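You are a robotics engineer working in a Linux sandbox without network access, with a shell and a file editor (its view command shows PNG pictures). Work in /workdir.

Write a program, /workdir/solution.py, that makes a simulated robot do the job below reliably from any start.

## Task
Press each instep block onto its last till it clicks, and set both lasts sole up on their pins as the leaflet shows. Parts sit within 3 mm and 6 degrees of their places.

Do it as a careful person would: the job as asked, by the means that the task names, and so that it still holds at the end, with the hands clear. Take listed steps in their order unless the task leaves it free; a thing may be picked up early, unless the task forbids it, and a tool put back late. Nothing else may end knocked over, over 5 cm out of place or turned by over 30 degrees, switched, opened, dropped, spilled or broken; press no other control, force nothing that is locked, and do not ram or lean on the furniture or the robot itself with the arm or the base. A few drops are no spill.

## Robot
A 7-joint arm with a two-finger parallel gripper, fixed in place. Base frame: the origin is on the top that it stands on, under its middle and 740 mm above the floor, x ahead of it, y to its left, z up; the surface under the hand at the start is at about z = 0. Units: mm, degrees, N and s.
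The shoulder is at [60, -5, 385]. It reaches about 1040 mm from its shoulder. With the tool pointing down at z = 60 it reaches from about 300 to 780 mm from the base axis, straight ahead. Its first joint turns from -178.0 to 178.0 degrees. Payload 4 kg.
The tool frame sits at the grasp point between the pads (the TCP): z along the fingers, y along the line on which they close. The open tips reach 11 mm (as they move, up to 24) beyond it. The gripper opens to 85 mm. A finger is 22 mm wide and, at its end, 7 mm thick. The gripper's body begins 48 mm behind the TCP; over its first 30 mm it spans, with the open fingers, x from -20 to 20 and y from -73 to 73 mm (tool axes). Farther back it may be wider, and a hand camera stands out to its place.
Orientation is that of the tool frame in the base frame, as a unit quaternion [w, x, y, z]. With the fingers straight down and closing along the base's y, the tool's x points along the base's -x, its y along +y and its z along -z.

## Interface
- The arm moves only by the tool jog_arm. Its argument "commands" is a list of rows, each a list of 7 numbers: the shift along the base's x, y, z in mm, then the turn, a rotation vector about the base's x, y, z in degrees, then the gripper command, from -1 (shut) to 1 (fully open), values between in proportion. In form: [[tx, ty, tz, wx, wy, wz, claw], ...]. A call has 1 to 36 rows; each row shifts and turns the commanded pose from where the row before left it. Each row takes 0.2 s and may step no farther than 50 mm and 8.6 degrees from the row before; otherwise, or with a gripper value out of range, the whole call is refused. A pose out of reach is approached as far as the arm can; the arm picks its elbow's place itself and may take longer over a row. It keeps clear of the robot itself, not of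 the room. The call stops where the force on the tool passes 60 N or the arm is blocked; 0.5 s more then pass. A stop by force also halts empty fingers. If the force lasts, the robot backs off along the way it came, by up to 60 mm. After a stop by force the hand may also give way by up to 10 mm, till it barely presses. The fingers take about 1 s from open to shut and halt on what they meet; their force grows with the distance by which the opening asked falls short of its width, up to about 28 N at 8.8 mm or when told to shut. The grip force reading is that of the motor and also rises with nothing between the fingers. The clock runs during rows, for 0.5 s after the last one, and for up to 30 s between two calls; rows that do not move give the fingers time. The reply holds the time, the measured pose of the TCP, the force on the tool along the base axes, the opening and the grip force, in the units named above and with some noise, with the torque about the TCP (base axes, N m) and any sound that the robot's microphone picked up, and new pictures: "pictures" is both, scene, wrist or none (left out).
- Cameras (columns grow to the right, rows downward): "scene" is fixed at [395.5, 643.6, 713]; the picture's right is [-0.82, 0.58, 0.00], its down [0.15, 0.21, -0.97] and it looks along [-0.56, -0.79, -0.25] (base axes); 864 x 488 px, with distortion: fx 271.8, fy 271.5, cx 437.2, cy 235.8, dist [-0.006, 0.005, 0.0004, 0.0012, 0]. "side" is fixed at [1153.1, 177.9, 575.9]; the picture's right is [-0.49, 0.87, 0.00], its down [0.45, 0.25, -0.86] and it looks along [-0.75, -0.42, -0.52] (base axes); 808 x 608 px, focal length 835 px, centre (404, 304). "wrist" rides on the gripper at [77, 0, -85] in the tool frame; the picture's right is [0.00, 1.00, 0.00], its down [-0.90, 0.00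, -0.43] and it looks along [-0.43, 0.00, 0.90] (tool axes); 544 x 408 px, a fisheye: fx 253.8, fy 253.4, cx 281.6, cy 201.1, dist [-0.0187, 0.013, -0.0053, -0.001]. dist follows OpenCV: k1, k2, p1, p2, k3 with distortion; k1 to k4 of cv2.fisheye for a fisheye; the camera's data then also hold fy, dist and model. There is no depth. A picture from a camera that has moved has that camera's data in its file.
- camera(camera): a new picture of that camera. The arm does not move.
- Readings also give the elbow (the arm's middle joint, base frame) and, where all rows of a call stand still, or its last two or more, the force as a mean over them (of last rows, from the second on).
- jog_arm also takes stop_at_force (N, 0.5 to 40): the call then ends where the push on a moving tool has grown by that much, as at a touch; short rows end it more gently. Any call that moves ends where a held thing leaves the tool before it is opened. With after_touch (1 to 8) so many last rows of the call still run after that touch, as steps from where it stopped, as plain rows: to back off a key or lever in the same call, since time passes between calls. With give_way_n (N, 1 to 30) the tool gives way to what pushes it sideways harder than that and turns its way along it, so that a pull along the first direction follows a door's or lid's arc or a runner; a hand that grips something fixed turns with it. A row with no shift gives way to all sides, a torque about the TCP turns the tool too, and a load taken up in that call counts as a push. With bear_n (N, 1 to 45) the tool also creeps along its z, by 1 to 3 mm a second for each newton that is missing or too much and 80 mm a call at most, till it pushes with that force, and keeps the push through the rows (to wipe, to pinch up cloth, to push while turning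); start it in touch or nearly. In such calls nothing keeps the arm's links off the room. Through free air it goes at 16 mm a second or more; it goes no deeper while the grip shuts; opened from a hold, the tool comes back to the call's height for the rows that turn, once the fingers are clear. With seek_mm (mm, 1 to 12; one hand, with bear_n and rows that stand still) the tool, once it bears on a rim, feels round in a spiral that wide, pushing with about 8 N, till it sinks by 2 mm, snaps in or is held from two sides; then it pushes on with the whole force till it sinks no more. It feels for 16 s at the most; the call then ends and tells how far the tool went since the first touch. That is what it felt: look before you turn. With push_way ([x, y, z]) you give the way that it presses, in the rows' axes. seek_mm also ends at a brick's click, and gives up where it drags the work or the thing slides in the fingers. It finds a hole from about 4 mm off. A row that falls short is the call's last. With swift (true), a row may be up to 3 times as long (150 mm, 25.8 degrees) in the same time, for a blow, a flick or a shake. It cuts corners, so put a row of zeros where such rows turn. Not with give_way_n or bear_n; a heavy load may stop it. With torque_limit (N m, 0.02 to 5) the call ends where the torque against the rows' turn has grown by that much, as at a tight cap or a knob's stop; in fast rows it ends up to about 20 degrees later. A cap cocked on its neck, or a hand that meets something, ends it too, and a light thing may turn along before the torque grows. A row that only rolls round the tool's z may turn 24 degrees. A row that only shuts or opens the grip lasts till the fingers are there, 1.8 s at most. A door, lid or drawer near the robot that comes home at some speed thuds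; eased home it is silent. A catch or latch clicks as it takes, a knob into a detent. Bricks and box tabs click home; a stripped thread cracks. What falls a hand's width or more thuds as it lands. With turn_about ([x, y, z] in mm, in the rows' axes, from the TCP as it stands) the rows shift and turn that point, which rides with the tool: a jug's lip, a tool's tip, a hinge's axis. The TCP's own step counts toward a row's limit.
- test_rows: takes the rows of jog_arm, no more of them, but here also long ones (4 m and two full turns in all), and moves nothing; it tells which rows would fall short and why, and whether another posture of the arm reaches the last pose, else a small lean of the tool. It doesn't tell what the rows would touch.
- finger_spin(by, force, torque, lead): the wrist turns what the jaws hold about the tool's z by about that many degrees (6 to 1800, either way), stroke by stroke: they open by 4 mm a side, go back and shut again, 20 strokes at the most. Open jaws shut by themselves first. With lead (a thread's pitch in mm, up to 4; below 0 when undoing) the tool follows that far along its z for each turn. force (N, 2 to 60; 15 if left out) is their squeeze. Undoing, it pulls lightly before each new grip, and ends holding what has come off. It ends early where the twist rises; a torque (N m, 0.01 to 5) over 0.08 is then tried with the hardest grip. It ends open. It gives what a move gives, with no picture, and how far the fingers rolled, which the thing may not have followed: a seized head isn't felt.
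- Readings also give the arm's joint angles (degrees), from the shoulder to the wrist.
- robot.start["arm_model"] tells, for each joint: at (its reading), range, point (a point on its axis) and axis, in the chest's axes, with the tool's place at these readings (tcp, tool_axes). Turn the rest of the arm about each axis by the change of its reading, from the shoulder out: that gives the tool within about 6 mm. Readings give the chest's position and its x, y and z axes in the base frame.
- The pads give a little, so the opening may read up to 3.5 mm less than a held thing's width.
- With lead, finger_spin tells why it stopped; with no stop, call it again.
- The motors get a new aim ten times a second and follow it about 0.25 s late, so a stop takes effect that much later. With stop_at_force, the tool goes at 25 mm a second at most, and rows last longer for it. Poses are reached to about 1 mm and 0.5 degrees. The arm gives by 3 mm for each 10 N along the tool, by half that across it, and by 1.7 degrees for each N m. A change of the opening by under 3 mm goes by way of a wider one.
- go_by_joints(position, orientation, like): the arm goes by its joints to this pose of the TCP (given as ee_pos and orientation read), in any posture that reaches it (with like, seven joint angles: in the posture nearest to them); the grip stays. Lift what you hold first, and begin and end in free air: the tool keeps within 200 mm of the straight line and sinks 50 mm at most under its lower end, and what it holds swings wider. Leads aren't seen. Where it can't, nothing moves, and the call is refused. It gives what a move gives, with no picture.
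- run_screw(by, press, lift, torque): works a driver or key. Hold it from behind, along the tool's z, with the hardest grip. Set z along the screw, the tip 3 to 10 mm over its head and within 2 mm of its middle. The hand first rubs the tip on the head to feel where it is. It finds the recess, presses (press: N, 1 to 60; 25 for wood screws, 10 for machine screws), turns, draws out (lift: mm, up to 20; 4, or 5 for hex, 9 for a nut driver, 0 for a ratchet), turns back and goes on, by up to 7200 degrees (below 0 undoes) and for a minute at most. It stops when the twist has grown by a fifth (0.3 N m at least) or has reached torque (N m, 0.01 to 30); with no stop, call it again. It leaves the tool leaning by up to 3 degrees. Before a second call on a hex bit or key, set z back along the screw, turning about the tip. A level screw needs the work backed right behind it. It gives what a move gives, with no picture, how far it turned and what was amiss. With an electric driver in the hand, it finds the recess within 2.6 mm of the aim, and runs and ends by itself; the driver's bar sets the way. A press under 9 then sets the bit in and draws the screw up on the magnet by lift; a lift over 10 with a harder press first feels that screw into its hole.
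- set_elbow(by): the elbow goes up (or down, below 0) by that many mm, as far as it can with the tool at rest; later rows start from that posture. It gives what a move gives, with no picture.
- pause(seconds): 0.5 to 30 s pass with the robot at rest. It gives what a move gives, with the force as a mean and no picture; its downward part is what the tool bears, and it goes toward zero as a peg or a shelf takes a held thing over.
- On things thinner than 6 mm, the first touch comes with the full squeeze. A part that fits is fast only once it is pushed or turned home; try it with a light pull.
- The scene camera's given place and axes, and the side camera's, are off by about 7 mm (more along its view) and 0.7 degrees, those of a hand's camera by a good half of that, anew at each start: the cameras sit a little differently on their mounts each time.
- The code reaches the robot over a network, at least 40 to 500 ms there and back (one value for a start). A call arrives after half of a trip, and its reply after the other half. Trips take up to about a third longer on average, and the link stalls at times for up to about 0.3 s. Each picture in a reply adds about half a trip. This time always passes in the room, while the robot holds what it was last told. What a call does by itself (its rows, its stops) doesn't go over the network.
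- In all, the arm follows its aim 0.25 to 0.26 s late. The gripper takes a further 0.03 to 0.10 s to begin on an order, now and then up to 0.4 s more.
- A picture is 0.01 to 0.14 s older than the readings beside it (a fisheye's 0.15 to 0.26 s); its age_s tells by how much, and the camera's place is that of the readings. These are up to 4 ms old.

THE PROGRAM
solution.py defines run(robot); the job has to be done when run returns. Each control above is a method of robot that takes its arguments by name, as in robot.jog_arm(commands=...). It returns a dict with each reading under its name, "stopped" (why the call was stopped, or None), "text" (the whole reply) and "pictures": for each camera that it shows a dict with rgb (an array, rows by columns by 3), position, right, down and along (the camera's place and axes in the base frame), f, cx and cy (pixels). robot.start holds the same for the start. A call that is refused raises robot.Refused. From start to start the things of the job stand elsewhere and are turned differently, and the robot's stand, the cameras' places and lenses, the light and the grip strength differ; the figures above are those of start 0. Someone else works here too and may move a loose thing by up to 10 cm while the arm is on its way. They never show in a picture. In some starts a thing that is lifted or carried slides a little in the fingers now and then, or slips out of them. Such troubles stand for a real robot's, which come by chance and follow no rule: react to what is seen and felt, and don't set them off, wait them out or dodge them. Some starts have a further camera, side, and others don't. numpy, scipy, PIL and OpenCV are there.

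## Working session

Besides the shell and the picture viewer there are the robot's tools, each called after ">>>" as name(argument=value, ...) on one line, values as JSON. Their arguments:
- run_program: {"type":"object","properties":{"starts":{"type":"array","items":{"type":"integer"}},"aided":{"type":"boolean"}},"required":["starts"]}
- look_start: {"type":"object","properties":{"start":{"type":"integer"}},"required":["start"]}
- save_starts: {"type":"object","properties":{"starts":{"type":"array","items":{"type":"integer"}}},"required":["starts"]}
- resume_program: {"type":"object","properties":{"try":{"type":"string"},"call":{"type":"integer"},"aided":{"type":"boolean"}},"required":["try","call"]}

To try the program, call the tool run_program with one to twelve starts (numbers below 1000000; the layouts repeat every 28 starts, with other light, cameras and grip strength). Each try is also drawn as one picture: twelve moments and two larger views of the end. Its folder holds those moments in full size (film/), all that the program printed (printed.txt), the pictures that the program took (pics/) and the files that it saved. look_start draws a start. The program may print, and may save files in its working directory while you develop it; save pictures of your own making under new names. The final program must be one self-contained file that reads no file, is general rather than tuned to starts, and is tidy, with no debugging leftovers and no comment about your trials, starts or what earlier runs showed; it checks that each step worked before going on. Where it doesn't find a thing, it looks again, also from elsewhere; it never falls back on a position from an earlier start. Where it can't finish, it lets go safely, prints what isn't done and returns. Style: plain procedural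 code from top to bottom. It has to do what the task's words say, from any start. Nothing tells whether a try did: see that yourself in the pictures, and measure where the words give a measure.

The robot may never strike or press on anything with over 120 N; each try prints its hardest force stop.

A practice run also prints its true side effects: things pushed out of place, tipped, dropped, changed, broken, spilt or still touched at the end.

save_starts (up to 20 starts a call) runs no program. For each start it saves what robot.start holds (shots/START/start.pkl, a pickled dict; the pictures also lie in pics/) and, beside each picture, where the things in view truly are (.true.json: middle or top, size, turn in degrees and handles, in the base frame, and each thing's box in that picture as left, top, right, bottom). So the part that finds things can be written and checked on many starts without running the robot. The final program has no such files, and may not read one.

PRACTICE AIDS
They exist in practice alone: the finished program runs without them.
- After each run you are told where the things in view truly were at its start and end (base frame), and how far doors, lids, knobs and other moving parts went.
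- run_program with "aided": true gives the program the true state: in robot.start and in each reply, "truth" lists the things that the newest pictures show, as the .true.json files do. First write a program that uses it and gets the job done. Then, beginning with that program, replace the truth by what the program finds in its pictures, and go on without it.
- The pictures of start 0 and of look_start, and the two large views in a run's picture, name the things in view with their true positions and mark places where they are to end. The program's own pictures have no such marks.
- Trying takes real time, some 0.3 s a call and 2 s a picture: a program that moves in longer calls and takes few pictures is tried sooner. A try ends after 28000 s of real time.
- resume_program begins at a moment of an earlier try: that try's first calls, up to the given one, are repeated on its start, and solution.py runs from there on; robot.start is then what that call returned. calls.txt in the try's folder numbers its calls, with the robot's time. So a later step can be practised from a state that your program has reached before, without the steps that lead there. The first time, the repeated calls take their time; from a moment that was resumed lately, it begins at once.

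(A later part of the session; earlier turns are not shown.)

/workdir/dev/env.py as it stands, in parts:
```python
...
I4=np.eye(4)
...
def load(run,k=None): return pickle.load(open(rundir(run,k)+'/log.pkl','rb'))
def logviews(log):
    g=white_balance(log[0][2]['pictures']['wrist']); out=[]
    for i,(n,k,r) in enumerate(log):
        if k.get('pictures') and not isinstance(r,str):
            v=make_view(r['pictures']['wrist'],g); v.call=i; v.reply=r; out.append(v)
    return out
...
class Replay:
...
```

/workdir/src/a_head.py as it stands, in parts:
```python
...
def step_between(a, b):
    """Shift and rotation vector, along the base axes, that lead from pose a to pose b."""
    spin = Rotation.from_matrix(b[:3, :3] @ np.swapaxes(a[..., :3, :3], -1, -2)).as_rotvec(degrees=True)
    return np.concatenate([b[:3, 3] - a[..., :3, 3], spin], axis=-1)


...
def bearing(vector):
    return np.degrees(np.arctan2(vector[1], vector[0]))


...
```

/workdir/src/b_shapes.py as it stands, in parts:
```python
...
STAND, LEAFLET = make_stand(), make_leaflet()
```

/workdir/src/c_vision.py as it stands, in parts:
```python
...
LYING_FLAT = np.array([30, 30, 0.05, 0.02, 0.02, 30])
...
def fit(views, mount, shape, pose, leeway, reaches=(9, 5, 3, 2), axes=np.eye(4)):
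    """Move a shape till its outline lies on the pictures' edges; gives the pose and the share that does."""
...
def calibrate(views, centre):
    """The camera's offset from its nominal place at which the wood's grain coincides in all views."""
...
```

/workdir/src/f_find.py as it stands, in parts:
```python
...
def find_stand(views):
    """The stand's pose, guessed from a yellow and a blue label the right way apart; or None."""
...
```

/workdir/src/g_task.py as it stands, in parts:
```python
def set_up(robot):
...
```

View /workdir/v/a.png

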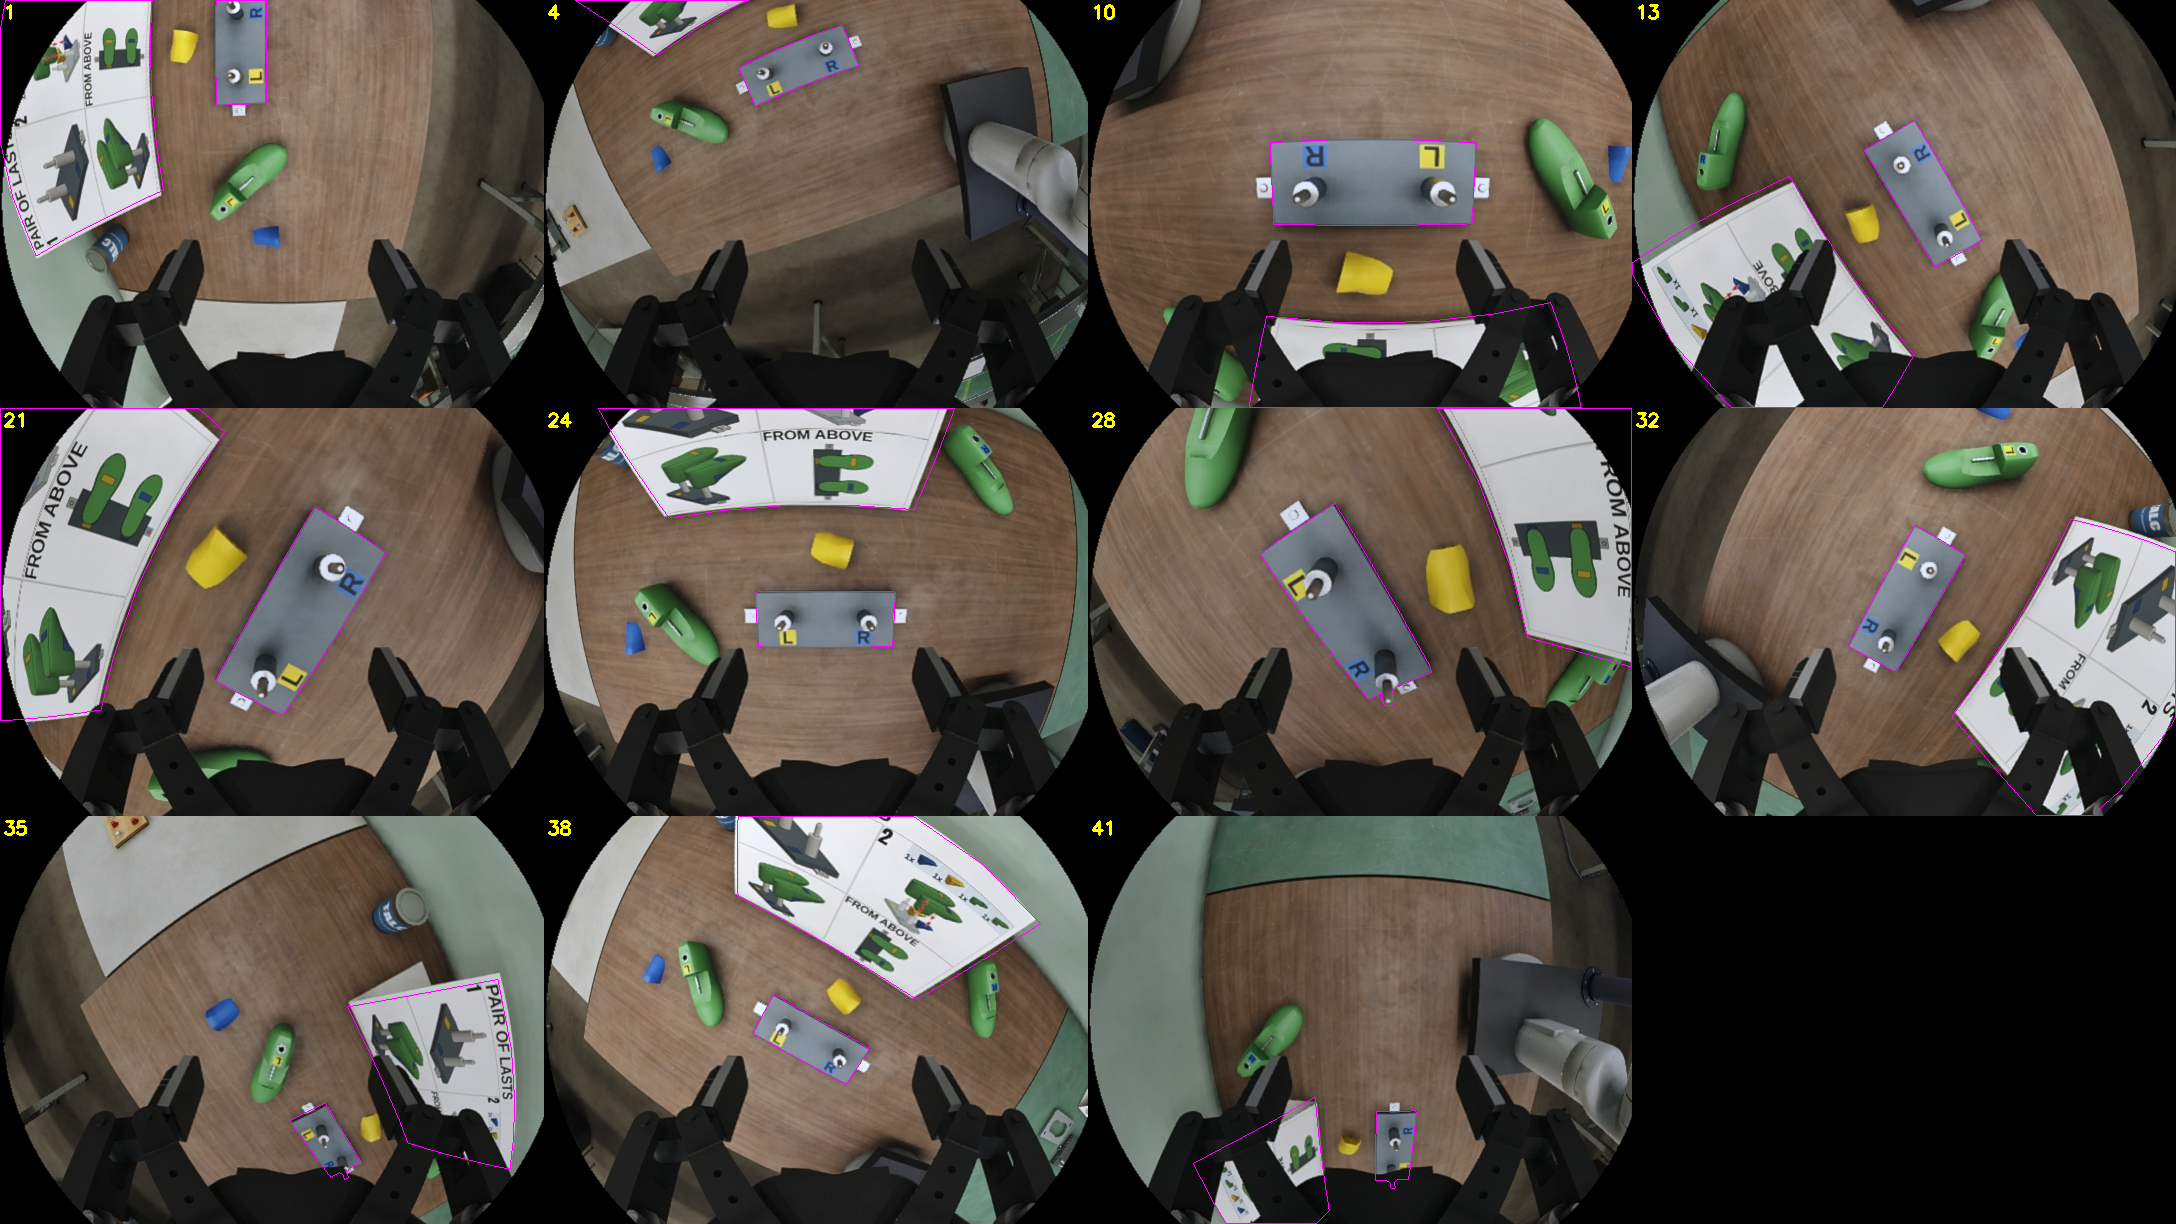

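>>> run_program(starts=[2,3,4,5,6,7,8,9,10,11,12,13], aided=true)

```text
start 2: the program ran to its end; ended at 64 s after 29 calls; force stops 0; side effects: none; picture: runs/018_start2/film.png
truly, at the start (base frame, mm): left last middle [520.0, 57.0, 34.0], turned -130.0 degrees; right last middle [264.0, -285.0, 34.0], turned -50.0 degrees; yellow instep block middle [42.0, -226.0, 16.0], turned 6.0 degrees; blue instep block middle [539.0, 247.0, 16.0], turned -111.0 degrees; last leaflet middle [562.0, -251.0, 133.0], turned -134.0 degrees; sealed talc tin middle [849.0, 7.0, 60.0], turned -123.0 degrees
truly, at the end (base frame, mm): left last middle [520.0, 57.0, 34.0], turned -130.0 degrees; right last middle [264.0, -285.0, 34.0], turned -50.0 degrees; yellow instep block middle [42.0, -226.0, 16.0], turned 6.0 degrees; blue instep block middle [539.0, 247.0, 16.0], turned -111.0 degrees
0.9254911 [319.  20.   0.]
stand [-0.2  -2.86  2.42 -0.15  0.1  -0.17] [320.67 -31.94] -45.0087428007379 0.779317697228145
calls 29 pics 11 cpu 9 sim 64.4

start 3: the program ran to its end; ended at 88 s after 36 calls; force stops 0; side effects: none; picture: runs/018_start3/film.png
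truly, at the start (base frame, mm): left last middle [717.0, -383.0, 34.0], turned 87.0 degrees; right last middle [213.0, -330.0, 34.0], turned -51.0 degrees; yellow instep block middle [4.0, -266.0, 16.0], turned 141.0 degrees; blue instep block middle [721.0, -175.0, 16.0], turned -40.0 degrees
truly, at the end (base frame, mm): left last middle [717.0, -383.0, 34.0], turned 87.0 degrees; right last middle [213.0, -330.0, 34.0], turned -51.0 degrees; yellow instep block middle [4.0, -266.0, 16.0], turned 141.0 degrees; blue instep block middle [721.0, -175.0, 16.0], turned -40.0 degrees
0.78515625 [326.   0.   0.]
stand [ 0.96  3.6  -7.5  -0.04  0.45  0.11] [ 354.4  -200.12] -89.75542357350089 0.8383110195674562
calls 36 pics 11 cpu 9 sim 87.7

start 4: the program ran to its end; ended at 59 s after 25 calls; force stops 0; side effects: none; picture: runs/018_start4/film.png
truly, at the start (base frame, mm): left last middle [353.0, 145.0, 34.0], turned 168.0 degrees; right last middle [689.0, -185.0, 34.0], turned 127.0 degrees; yellow instep block middle [694.0, -330.0, 16.0], turned -170.0 degrees; blue instep block middle [473.0, 54.0, 16.0], turned -75.0 degrees
truly, at the end (base frame, mm): left last middle [353.0, 145.0, 34.0], turned 168.0 degrees; right last middle [689.0, -185.0, 34.0], turned 127.0 degrees; yellow instep block middle [694.0, -330.0, 16.0], turned -170.0 degrees; blue instep block middle [473.0, 54.0, 16.0], turned -75.0 degrees; last leaflet middle [692.0, 134.0, 133.0], turned -45.0 degrees
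0.875 [319.   0.  -0.]
stand [ 4.57  0.61  1.55 -0.14  0.35 -1.55] [ 455.42 -103.52] 46.30603331414069 0.8645418326693227
calls 25 pics 11 cpu 9 sim 58.4

start 5: the program ran to its end; ended at 87 s after 35 calls; force stops 0; side effects: none; picture: runs/018_start5/film.png
truly, at the start (base frame, mm): left last middle [484.0, 244.0, 34.0], turned -65.0 degrees; right last middle [305.0, -126.0, 34.0], turned 71.0 degrees; yellow instep block middle [8.0, -236.0, 16.0], turned -63.0 degrees; blue instep block middle [542.0, 142.0, 16.0], turned 55.0 degrees; last leaflet middle [558.0, -197.0, 133.0], turned -135.0 degrees; sealed talc tin middle [849.0, 78.0, 60.0], turned -123.0 degrees
truly, at the end (base frame, mm): left last middle [484.0, 244.0, 34.0], turned -65.0 degrees; right last middle [305.0, -126.0, 34.0], turned 71.0 degrees; yellow instep block middle [8.0, -236.0, 16.0], turned -63.0 degrees; blue instep block middle [542.0, 142.0, 16.0], turned 55.0 degrees
1.0 [326.  -0.   0.]
stand [ 0.13 -3.15 -5.55  0.4   0.37 -0.17] [322.25  39.07] -44.70680762338506 0.7613997879109226
calls 35 pics 11 cpu 9 sim 87.0

start 6: the program ran to its end; ended at 96 s after 34 calls; force stops 0; side effects: none; picture: runs/018_start6/film.png
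truly, at the start (base frame, mm): left last middle [793.0, -322.0, 34.0], turned -114.0 degrees; right last middle [241.0, -358.0, 34.0], turned -147.0 degrees; yellow instep block middle [102.0, -281.0, 16.0], turned 119.0 degrees; blue instep block middle [397.0, -362.0, 16.0], turned -116.0 degrees; last leaflet middle [414.0, -576.0, 133.0], turned 178.0 degrees
truly, at the end (base frame, mm): left last middle [793.0, -322.0, 34.0], turned -114.0 degrees; right last middle [241.0, -358.0, 34.0], turned -147.0 degrees; yellow instep block middle [102.0, -281.0, 16.0], turned 119.0 degrees; blue instep block middle [397.0, -362.0, 16.0], turned -116.0 degrees
0.75 [319. -40.  -0.]
stand [ 1.29 -5.18 -1.85 -0.22 -0.01 -0.4 ] [ 455.68 -250.21] -89.1650710524381 0.7910750507099391
calls 34 pics 11 cpu 8 sim 95.2

start 7: the program ran to its end; ended at 92 s after 35 calls; force stops 0; side effects: none; picture: runs/018_start7/film.png
truly, at the start (base frame, mm): left last middle [624.0, 18.0, 34.0], turned 64.0 degrees; right last middle [333.0, -247.0, 34.0], turned 52.0 degrees; yellow instep block middle [104.0, -354.0, 16.0], turned -45.0 degrees; blue instep block middle [818.0, -247.0, 16.0], turned -139.0 degrees; last leaflet middle [461.0, -460.0, 133.0], turned -177.0 degrees
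truly, at the end (base frame, mm): left last middle [624.0, 18.0, 34.0], turned 64.0 degrees; right last middle [333.0, -247.0, 34.0], turned 52.0 degrees; yellow instep block middle [104.0, -354.0, 16.0], turned -45.0 degrees; blue instep block middle [818.0, -247.0, 16.0], turned -139.0 degrees
0.75 [305.  10.  -0.]
stand [-1.91  0.73 -3.11 -0.09  0.39 -0.39] [ 454.16 -151.05] -88.82681731256143 0.8046558704453441
calls 35 pics 11 cpu 9 sim 92.2

start 8: the program ran to its end; ended at 81 s after 35 calls; force stops 0; side effects: none; picture: runs/018_start8/film.png
truly, at the start (base frame, mm): left last middle [694.0, -278.0, 34.0], turned 23.0 degrees; right last middle [96.0, -268.0, 34.0], turned 11.0 degrees; yellow instep block middle [419.0, -310.0, 16.0], turned -47.0 degrees; blue instep block middle [853.0, -134.0, 16.0], turned -10.0 degrees
truly, at the end (base frame, mm): left last middle [694.0, -278.0, 34.0], turned 23.0 degrees; right last middle [96.0, -268.0, 34.0], turned 11.0 degrees; yellow instep block middle [419.0, -310.0, 16.0], turned -47.0 degrees; blue instep block middle [853.0, -134.0, 16.0], turned -10.0 degrees
0.8800817 [319.   0.   0.]
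stand [-1.22 -3.75 10.29 -0.05 -0.1  -0.75] [ 455.63 -200.51] -89.4079462621495 0.8466864490603363
calls 35 pics 11 cpu 9 sim 80.7

start 9: the program ran to its end; ended at 101 s after 37 calls; force stops 0; side effects: none; picture: runs/018_start9/film.png
truly, at the start (base frame, mm): left last middle [532.0, -213.0, 34.0], turned 7.0 degrees; right last middle [217.0, -368.0, 34.0], turned -113.0 degrees; yellow instep block middle [12.0, -298.0, 16.0], turned -76.0 degrees; blue instep block middle [644.0, -317.0, 16.0], turned -76.0 degrees; last leaflet middle [386.0, -571.0, 133.0], turned -179.0 degrees
truly, at the end (base frame, mm): left last middle [532.0, -213.0, 34.0], turned 7.0 degrees; right last middle [217.0, -368.0, 34.0], turned -113.0 degrees; yellow instep block middle [12.0, -298.0, 16.0], turned -76.0 degrees; blue instep block middle [644.0, -317.0, 16.0], turned -76.0 degrees
0.9531309 [312.  30.   0.]
stand [ 1.05  2.11 -1.79  0.28  0.05 -0.43] [ 354.75 -249.21] -89.65835513587983 0.8577235772357723
calls 37 pics 11 cpu 9 sim 100.6

start 10: the program ran to its end; ended at 82 s after 35 calls; force stops 0; side effects: none; picture: runs/018_start10/film.png
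truly, at the start (base frame, mm): left last middle [674.0, 227.0, 34.0], turned -11.0 degrees; right last middle [292.0, -110.0, 34.0], turned 125.0 degrees; yellow instep block middle [128.0, -243.0, 16.0], turned 145.0 degrees; blue instep block middle [546.0, 127.0, 16.0], turned -10.0 degrees; last leaflet middle [527.0, -189.0, 133.0], turned -137.0 degrees
truly, at the end (base frame, mm): left last middle [674.0, 227.0, 34.0], turned -11.0 degrees; right last middle [292.0, -110.0, 34.0], turned 125.0 degrees; yellow instep block middle [128.0, -243.0, 16.0], turned 145.0 degrees; blue instep block middle [546.0, 127.0, 16.0], turned -10.0 degrees
1.0 [305. -70.  -0.]
stand [ 0.84  0.3  -5.56 -0.37  0.45 -0.37] [356.97  75.13] -44.47608206532994 0.8553846153846154
calls 35 pics 11 cpu 9 sim 82.4

start 11: the program ran to its end; ended at 92 s after 40 calls; force stops 0; side effects: none; picture: runs/018_start11/film.png
truly, at the start (base frame, mm): left last middle [307.0, 505.0, 34.0], turned -148.0 degrees; right last middle [372.0, 248.0, 34.0], turned 18.0 degrees; yellow instep block middle [386.0, -65.0, 16.0], turned -143.0 degrees; blue instep block middle [271.0, 737.0, 16.0], turned 96.0 degrees; last leaflet middle [565.0, 376.0, 133.0], turned -95.0 degrees
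truly, at the end (base frame, mm): left last middle [307.0, 505.0, 34.0], turned -148.0 degrees; right last middle [372.0, 248.0, 34.0], turned 18.0 degrees; yellow instep block middle [386.0, -65.0, 16.0], turned -143.0 degrees; blue instep block middle [271.0, 737.0, 16.0], turned 96.0 degrees
1.0 [312.  70.   0.]
stand [ 2.04 -3.3  -4.91  0.02  0.26  0.24] [249.19 304.4 ] 0.1721481834858256 0.8683937823834197
calls 40 pics 12 cpu 8 sim 91.8

start 12: the program ran to its end; ended at 111 s after 39 calls; force stops 0; side effects: none; picture: runs/018_start12/film.png
truly, at the start (base frame, mm): left last middle [474.0, 240.0, 34.0], turned -152.0 degrees; right last middle [191.0, -230.0, 34.0], turned -172.0 degrees; yellow instep block middle [361.0, -107.0, 16.0], turned 76.0 degrees; blue instep block middle [733.0, 214.0, 16.0], turned 21.0 degrees; last leaflet middle [575.0, -179.0, 133.0], turned -140.0 degrees
truly, at the end (base frame, mm): left last middle [474.0, 240.0, 34.0], turned -152.0 degrees; right last middle [191.0, -230.0, 34.0], turned -172.0 degrees; yellow instep block middle [361.0, -107.0, 16.0], turned 76.0 degrees; blue instep block middle [733.0, 214.0, 16.0], turned 21.0 degrees
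1.0 [270. -20.   0.]
stand [-1.69 -6.09 -1.75  0.17  0.22  0.01] [392.51  39.29] -44.66939841565468 0.7131062951496389
calls 39 pics 11 cpu 9 sim 110.7

start 13: the program ran to its end; ended at 104 s after 41 calls; force stops 0; side effects: none; picture: runs/018_start13/film.png
truly, at the start (base frame, mm): left last middle [539.0, 8.0, 34.0], turned -173.0 degrees; right last middle [375.0, -131.0, 34.0], turned 118.0 degrees; yellow instep block middle [182.0, -281.0, 16.0], turned -55.0 degrees; blue instep block middle [736.0, 343.0, 16.0], turned 143.0 degrees; last leaflet middle [664.0, -162.0, 133.0], turned -135.0 degrees
truly, at the end (base frame, mm): left last middle [539.0, 8.0, 34.0], turned -173.0 degrees; right last middle [375.0, -131.0, 34.0], turned 118.0 degrees; yellow instep block middle [182.0, -281.0, 16.0], turned -55.0 degrees; blue instep block middle [736.0, 343.0, 16.0], turned 143.0 degrees
0.79138184 [326. -10.  -0.]
stand [ 4.92 -1.13 -3.33  0.03  0.19  0.33] [428.16  75.31] -44.863660763002606 0.8700102354145343
calls 41 pics 11 cpu 7 sim 103.6
```

>>> run_program(starts=[14,15,16,17,18,19,20,21,22,23,24,25], aided=true)

```text
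start 14: the program ran to its end; ended at 81 s after 31 calls; force stops 0; side effects: none; picture: runs/019_start14/film.png
truly, at the start (base frame, mm): left last middle [275.0, 663.0, 34.0], turned -92.0 degrees; right last middle [333.0, 370.0, 34.0], turned -34.0 degrees; yellow instep block middle [41.0, 310.0, 16.0], turned -82.0 degrees; blue instep block middle [549.0, 607.0, 16.0], turned -2.0 degrees; last leaflet middle [489.0, 252.0, 133.0], turned -133.0 degrees
truly, at the end (base frame, mm): left last middle [275.0, 663.0, 34.0], turned -92.0 degrees; right last middle [333.0, 370.0, 34.0], turned -34.0 degrees; yellow instep block middle [41.0, 310.0, 16.0], turned -82.0 degrees; blue instep block middle [549.0, 607.0, 16.0], turned -2.0 degrees
0.9277377 [312.  20.   0.]
stand [-4.17  2.63 -6.02 -0.22  0.5  -1.08] [251.18 462.36] -43.73735176377674 0.8697863682604272
calls 31 pics 11 cpu 10 sim 80.4

start 15: the program ran to its end; ended at 87 s after 32 calls; force stops 0; side effects: none; picture: runs/019_start15/film.png
truly, at the start (base frame, mm): left last middle [329.0, 593.0, 34.0], turned 75.0 degrees; right last middle [357.0, 267.0, 34.0], turned 154.0 degrees; yellow instep block middle [387.0, 110.0, 16.0], turned -51.0 degrees; blue instep block middle [285.0, 722.0, 16.0], turned -107.0 degrees
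truly, at the end (base frame, mm): left last middle [329.0, 593.0, 34.0], turned 75.0 degrees; right last middle [357.0, 267.0, 34.0], turned 154.0 degrees; yellow instep block middle [387.0, 110.0, 16.0], turned -51.0 degrees; blue instep block middle [285.0, 722.0, 16.0], turned -107.0 degrees
0.76432294 [326.  20.   0.]
stand [-1.01  2.31 -0.67 -0.04  0.03 -1.05] [249.01 404.31] 0.8499807147282109 0.7540322580645161
calls 32 pics 11 cpu 11 sim 86.3

start 16: the program ran to its end; ended at 80 s after 33 calls; force stops 0; side effects: none; picture: runs/019_start16/film.png
truly, at the start (base frame, mm): left last middle [633.0, 313.0, 34.0], turned 131.0 degrees; right last middle [491.0, 27.0, 34.0], turned -17.0 degrees; yellow instep block middle [196.0, -221.0, 16.0], turned 178.0 degrees; blue instep block middle [723.0, 503.0, 16.0], turned -13.0 degrees
truly, at the end (base frame, mm): left last middle [633.0, 313.0, 34.0], turned 131.0 degrees; right last middle [491.0, 27.0, 34.0], turned -17.0 degrees; yellow instep block middle [196.0, -221.0, 16.0], turned 178.0 degrees; blue instep block middle [723.0, 503.0, 16.0], turned -13.0 degrees
0.875 [319.  50.   0.]
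stand [ 3.23  0.3   1.8  -0.19  0.7  -0.29] [427.81 144.62] -44.799574832280264 0.8260869565217391
calls 33 pics 11 cpu 11 sim 80.0

start 17: the program ran to its end; ended at 103 s after 36 calls; force stops 0; side effects: none; picture: runs/019_start17/film.png
truly, at the start (base frame, mm): left last middle [256.0, 497.0, 34.0], turned 100.0 degrees; right last middle [392.0, 149.0, 34.0], turned -164.0 degrees; yellow instep block middle [461.0, -100.0, 16.0], turned 153.0 degrees; blue instep block middle [366.0, 617.0, 16.0], turned -10.0 degrees; last leaflet middle [564.0, 398.0, 133.0], turned -90.0 degrees
truly, at the end (base frame, mm): left last middle [256.0, 497.0, 34.0], turned 100.0 degrees; right last middle [392.0, 149.0, 34.0], turned -164.0 degrees; yellow instep block middle [461.0, -100.0, 16.0], turned 153.0 degrees; blue instep block middle [366.0, 617.0, 16.0], turned -10.0 degrees
0.8975423 [312.  90.  -0.]
stand [-0.4  -0.31  3.61  0.32  0.15  0.24] [250.62 305.46] 0.31054080088651603 0.8507014028056112
calls 36 pics 11 cpu 11 sim 102.4

start 18: the program ran to its end; ended at 99 s after 38 calls; force stops 0; side effects: none; picture: runs/019_start18/film.png
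truly, at the start (base frame, mm): left last middle [602.0, 193.0, 34.0], turned -84.0 degrees; right last middle [355.0, -115.0, 34.0], turned -115.0 degrees; yellow instep block middle [205.0, -216.0, 16.0], turned -54.0 degrees; blue instep block middle [664.0, 341.0, 16.0], turned 29.0 degrees; last leaflet middle [605.0, -196.0, 133.0], turned -133.0 degrees
truly, at the end (base frame, mm): left last middle [602.0, 193.0, 34.0], turned -84.0 degrees; right last middle [355.0, -115.0, 34.0], turned -115.0 degrees; yellow instep block middle [205.0, -216.0, 16.0], turned -54.0 degrees; blue instep block middle [664.0, 341.0, 16.0], turned 29.0 degrees
0.9875488 [319. -70.   0.]
stand [ 3.59 -2.07 -2.08 -0.63  0.08 -0.41] [427.76  75.36] -44.56797486308773 0.828335056876939
calls 38 pics 11 cpu 11 sim 98.9

start 19: the program ran to its end; ended at 111 s after 42 calls; force stops 0; side effects: none; picture: runs/019_start19/film.png
truly, at the start (base frame, mm): left last middle [611.0, -325.0, 34.0], turned -52.0 degrees; right last middle [354.0, -329.0, 34.0], turned -126.0 degrees; yellow instep block middle [137.0, -254.0, 16.0], turned 129.0 degrees; blue instep block middle [807.0, -285.0, 16.0], turned 143.0 degrees
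truly, at the end (base frame, mm): left last middle [611.0, -325.0, 34.0], turned -52.0 degrees; right last middle [354.0, -329.0, 34.0], turned -126.0 degrees; yellow instep block middle [137.0, -254.0, 16.0], turned 129.0 degrees; blue instep block middle [807.0, -285.0, 16.0], turned 143.0 degrees
0.98535156 [333.  -0.   0.]
stand [ 0.35  3.71  0.09  0.18  0.21 -0.39] [ 454.24 -199.04] -89.58151864378684 0.8966900702106319
calls 42 pics 13 cpu 13 sim 111.0

start 20: the program ran to its end; ended at 64 s after 28 calls; force stops 0; side effects: none; picture: runs/019_start20/film.png
truly, at the start (base frame, mm): left last middle [260.0, 265.0, 34.0], turned 166.0 degrees; right last middle [639.0, 373.0, 34.0], turned -131.0 degrees; yellow instep block middle [766.0, 188.0, 16.0], turned 28.0 degrees; blue instep block middle [87.0, 274.0, 16.0], turned 132.0 degrees
truly, at the end (base frame, mm): left last middle [260.0, 265.0, 34.0], turned 166.0 degrees; right last middle [639.0, 373.0, 34.0], turned -131.0 degrees; yellow instep block middle [766.0, 188.0, 16.0], turned 28.0 degrees; blue instep block middle [87.0, 274.0, 16.0], turned 132.0 degrees
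0.75 [319.   0.   0.]
stand [-4.53  1.44  3.45 -0.21  0.3  -1.35] [495.41 250.86] 90.98113263023856 0.8022199798183652
calls 28 pics 11 cpu 12 sim 63.4

start 21: the program ran to its end; ended at 77 s after 29 calls; force stops 0; side effects: none; picture: runs/019_start21/film.png
truly, at the start (base frame, mm): left last middle [701.0, 279.0, 34.0], turned 29.0 degrees; right last middle [324.0, 18.0, 34.0], turned -89.0 degrees; yellow instep block middle [638.0, 66.0, 16.0], turned -79.0 degrees; blue instep block middle [758.0, 454.0, 16.0], turned -96.0 degrees; last leaflet middle [754.0, -63.0, 133.0], turned -134.0 degrees
truly, at the end (base frame, mm): left last middle [701.0, 279.0, 34.0], turned 29.0 degrees; right last middle [324.0, 18.0, 34.0], turned -89.0 degrees; yellow instep block middle [638.0, 66.0, 16.0], turned -79.0 degrees; blue instep block middle [758.0, 454.0, 16.0], turned -96.0 degrees
0.97706556 [319. -20.   0.]
stand [-2.09 -2.15  0.92  0.13  0.2  -0.49] [533.33 180.76] -44.62055781436887 0.872
calls 29 pics 11 cpu 10 sim 77.2

start 22: the program ran to its end; ended at 66 s after 28 calls; force stops 0; side effects: none; picture: runs/019_start22/film.png
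truly, at the start (base frame, mm): left last middle [541.0, 104.0, 34.0], turned 12.0 degrees; right last middle [251.0, -250.0, 34.0], turned -94.0 degrees; yellow instep block middle [73.0, -354.0, 16.0], turned -138.0 degrees; blue instep block middle [665.0, 209.0, 16.0], turned -95.0 degrees; last leaflet middle [555.0, -268.0, 133.0], turned -135.0 degrees; sealed talc tin middle [849.0, 7.0, 60.0], turned -123.0 degrees
truly, at the end (base frame, mm): left last middle [541.0, 104.0, 34.0], turned 12.0 degrees; right last middle [251.0, -250.0, 34.0], turned -94.0 degrees; yellow instep block middle [73.0, -354.0, 16.0], turned -138.0 degrees; blue instep block middle [665.0, 209.0, 16.0], turned -95.0 degrees
1.0 [333.  -0.  -0.]
stand [-0.59 -4.37 -0.74  0.07  0.15 -0.24] [321.29 -32.27] -44.857511403567415 0.7643243243243243
calls 28 pics 11 cpu 11 sim 65.8

start 23: the program ran to its end; ended at 91 s after 36 calls; force stops 0; side effects: none; picture: runs/019_start23/film.png
truly, at the start (base frame, mm): left last middle [255.0, 560.0, 34.0], turned 66.0 degrees; right last middle [378.0, 127.0, 34.0], turned 142.0 degrees; yellow instep block middle [298.0, -68.0, 16.0], turned 179.0 degrees; blue instep block middle [137.0, 681.0, 16.0], turned 178.0 degrees
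truly, at the end (base frame, mm): left last middle [255.0, 560.0, 34.0], turned 66.0 degrees; right last middle [378.0, 127.0, 34.0], turned 142.0 degrees; yellow instep block middle [298.0, -68.0, 16.0], turned 179.0 degrees; blue instep block middle [137.0, 681.0, 16.0], turned 178.0 degrees
0.81380206 [319.  50.  -0.]
stand [-3.21 -0.96 -2.18  0.39  0.04 -0.89] [249.89 305.04] 0.5980743196876109 0.810204081632653
calls 36 pics 11 cpu 10 sim 91.2

start 24: the program ran to its end; ended at 102 s after 37 calls; force stops 0; side effects: none; picture: runs/019_start24/film.png
truly, at the start (base frame, mm): left last middle [595.0, 169.0, 34.0], turned 62.0 degrees; right last middle [400.0, -141.0, 34.0], turned 123.0 degrees; yellow instep block middle [157.0, -258.0, 16.0], turned -152.0 degrees; blue instep block middle [664.0, 329.0, 16.0], turned 41.0 degrees; last leaflet middle [628.0, -197.0, 133.0], turned -135.0 degrees
truly, at the end (base frame, mm): left last middle [595.0, 169.0, 34.0], turned 62.0 degrees; right last middle [400.0, -141.0, 34.0], turned 123.0 degrees; yellow instep block middle [157.0, -258.0, 16.0], turned -152.0 degrees; blue instep block middle [664.0, 329.0, 16.0], turned 41.0 degrees
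0.8784545 [326. -10.   0.]
stand [ 2.15  2.52 -4.82  0.25 -0.24 -0.59] [391.76  39.18] -44.214501372143836 0.8263959390862944
calls 37 pics 11 cpu 11 sim 101.4

start 25: the program ran to its end; ended at 84 s after 35 calls; force stops 0; side effects: none; picture: runs/019_start25/film.png
truly, at the start (base frame, mm): left last middle [529.0, -18.0, 34.0], turned -131.0 degrees; right last middle [196.0, -235.0, 34.0], turned -130.0 degrees; yellow instep block middle [28.0, -251.0, 16.0], turned 169.0 degrees; blue instep block middle [800.0, -187.0, 16.0], turned -56.0 degrees
truly, at the end (base frame, mm): left last middle [529.0, -18.0, 34.0], turned -131.0 degrees; right last middle [196.0, -235.0, 34.0], turned -130.0 degrees; yellow instep block middle [28.0, -251.0, 16.0], turned 169.0 degrees; blue instep block middle [800.0, -187.0, 16.0], turned -56.0 degrees; last leaflet middle [365.0, -458.0, 133.0], turned -178.0 degrees
0.875 [291. -40.  -0.]
stand [ 2.75  3.46 -9.32 -0.23  0.52 -0.64] [ 404.65 -149.73] -89.51767024534294 0.6728778467908902
calls 35 pics 12 cpu 12 sim 83.9
```

>>> run_program(starts=[26,27], aided=true)

```text
start 26: the program ran to its end; ended at 84 s after 32 calls; force stops 0; side effects: none; picture: runs/020_start26/film.png
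truly, at the start (base frame, mm): left last middle [636.0, -243.0, 34.0], turned -51.0 degrees; right last middle [294.0, -84.0, 34.0], turned -13.0 degrees; yellow instep block middle [95.0, -255.0, 16.0], turned 48.0 degrees; blue instep block middle [813.0, -246.0, 16.0], turned 172.0 degrees
truly, at the end (base frame, mm): left last middle [636.0, -243.0, 34.0], turned -51.0 degrees; right last middle [294.0, -84.0, 34.0], turned -13.0 degrees; yellow instep block middle [95.0, -255.0, 16.0], turned 48.0 degrees; blue instep block middle [813.0, -246.0, 16.0], turned 172.0 degrees
0.875 [277.   0.  -0.]
stand [-1.68  0.34 -2.07  0.23  0.13 -1.37] [ 455.3  -200.84] -88.88296685636898 0.8500506585612969
calls 32 pics 11 cpu 10 sim 83.6

start 27: the program ran to its end; ended at 86 s after 36 calls; force stops 0; side effects: none; picture: runs/020_start27/film.png
truly, at the start (base frame, mm): left last middle [295.0, 460.0, 34.0], turned -123.0 degrees; right last middle [359.0, 46.0, 34.0], turned -32.0 degrees; yellow instep block middle [236.0, -164.0, 16.0], turned 165.0 degrees; blue instep block middle [343.0, 643.0, 16.0], turned -151.0 degrees; last leaflet middle [559.0, 341.0, 133.0], turned -91.0 degrees
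truly, at the end (base frame, mm): left last middle [295.0, 460.0, 34.0], turned -123.0 degrees; right last middle [359.0, 46.0, 34.0], turned -32.0 degrees; yellow instep block middle [236.0, -164.0, 16.0], turned 165.0 degrees; blue instep block middle [343.0, 643.0, 16.0], turned -151.0 degrees
1.0 [305.  40.  -0.]
stand [ 4.45  1.87 -4.96 -0.45 -0.07  0.31] [249.7  305.38] 0.02246821082982542 0.8739754098360656
calls 36 pics 12 cpu 11 sim 86.0
```

```bash
cd /workdir; cat >> dev/env.py <<'E'
def surveylog(k): return load(17 if k<2 else 18 if k<14 else 19 if k<26 else 20,k)
E
cat > dev/t4.py <<'E'
exec(open('/workdir/dev/env.py').read())
for k in map(int,sys.argv[1:]):
    log=surveylog(k); set_up(Replay(log)); V=logviews(log); S=find_stand(V)
    m=calibrate(V,S[:3,3]); p,s=fit(V[-9:-3],m,STAND,S,LYING_FLAT,(14,7,3,2,2))
    print(k,step_between(I4,m),p[:2,3],'%.2f %.2f'%(bearing(p[:,0]),s))
E
python dev/t4.py 0 3 4 6 7 8 14 & python dev/t4.py 15 20 23 25 26 19 9; wait
```

```text
0 [-2.65  1.57 -1.46 -0.14  0.29 -0.04] [ 354.8  -249.36] -89.95 0.86
3 [ 0.76  3.75 -7.75 -0.02  0.49  0.29] [ 354.46 -200.09] -89.93 0.84
4 [ 5.    0.63  2.08 -0.16  0.27 -0.38] [ 455.31 -103.12] 45.12 0.86
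6 [ 1.58 -4.95 -1.6  -0.19 -0.05  0.34] [ 455.97 -250.14] -89.92 0.80
7 [-1.55  0.83 -2.99 -0.07  0.32  0.71] [ 454.6  -151.08] -89.93 0.81
8 [-1.23 -3.67 10.42 -0.04 -0.1  -0.21] [ 455.85 -200.53] -89.95 0.85
14 [-3.86  2.34 -5.68 -0.25  0.43  0.05] [251.44 462.63] -44.88 0.87
15 [-1.    1.77 -0.08 -0.13  0.01 -0.22] [249.06 404.55] 0.01 0.76
20 [-4.19  1.5   3.44 -0.2   0.23 -0.52] [495.02 250.84] 90.14 0.80
23 [-2.87 -1.09 -1.84  0.37 -0.01 -0.35] [249.89 305.29] 0.04 0.81
25 [ 2.89  3.5  -9.48 -0.24  0.49 -0.24] [ 404.8  -149.75] -89.92 0.68
26 [-1.34  0.58 -2.42  0.26  0.07 -0.33] [ 455.61 -200.78] -89.94 0.85
19 [-0.19  3.8  -0.04  0.18  0.3  -0.03] [ 454.36 -199.04] -89.94 0.90
9 [ 1.23  2.11 -1.46  0.28  0.02 -0.2 ] [ 354.85 -249.24] -89.89 0.86
```

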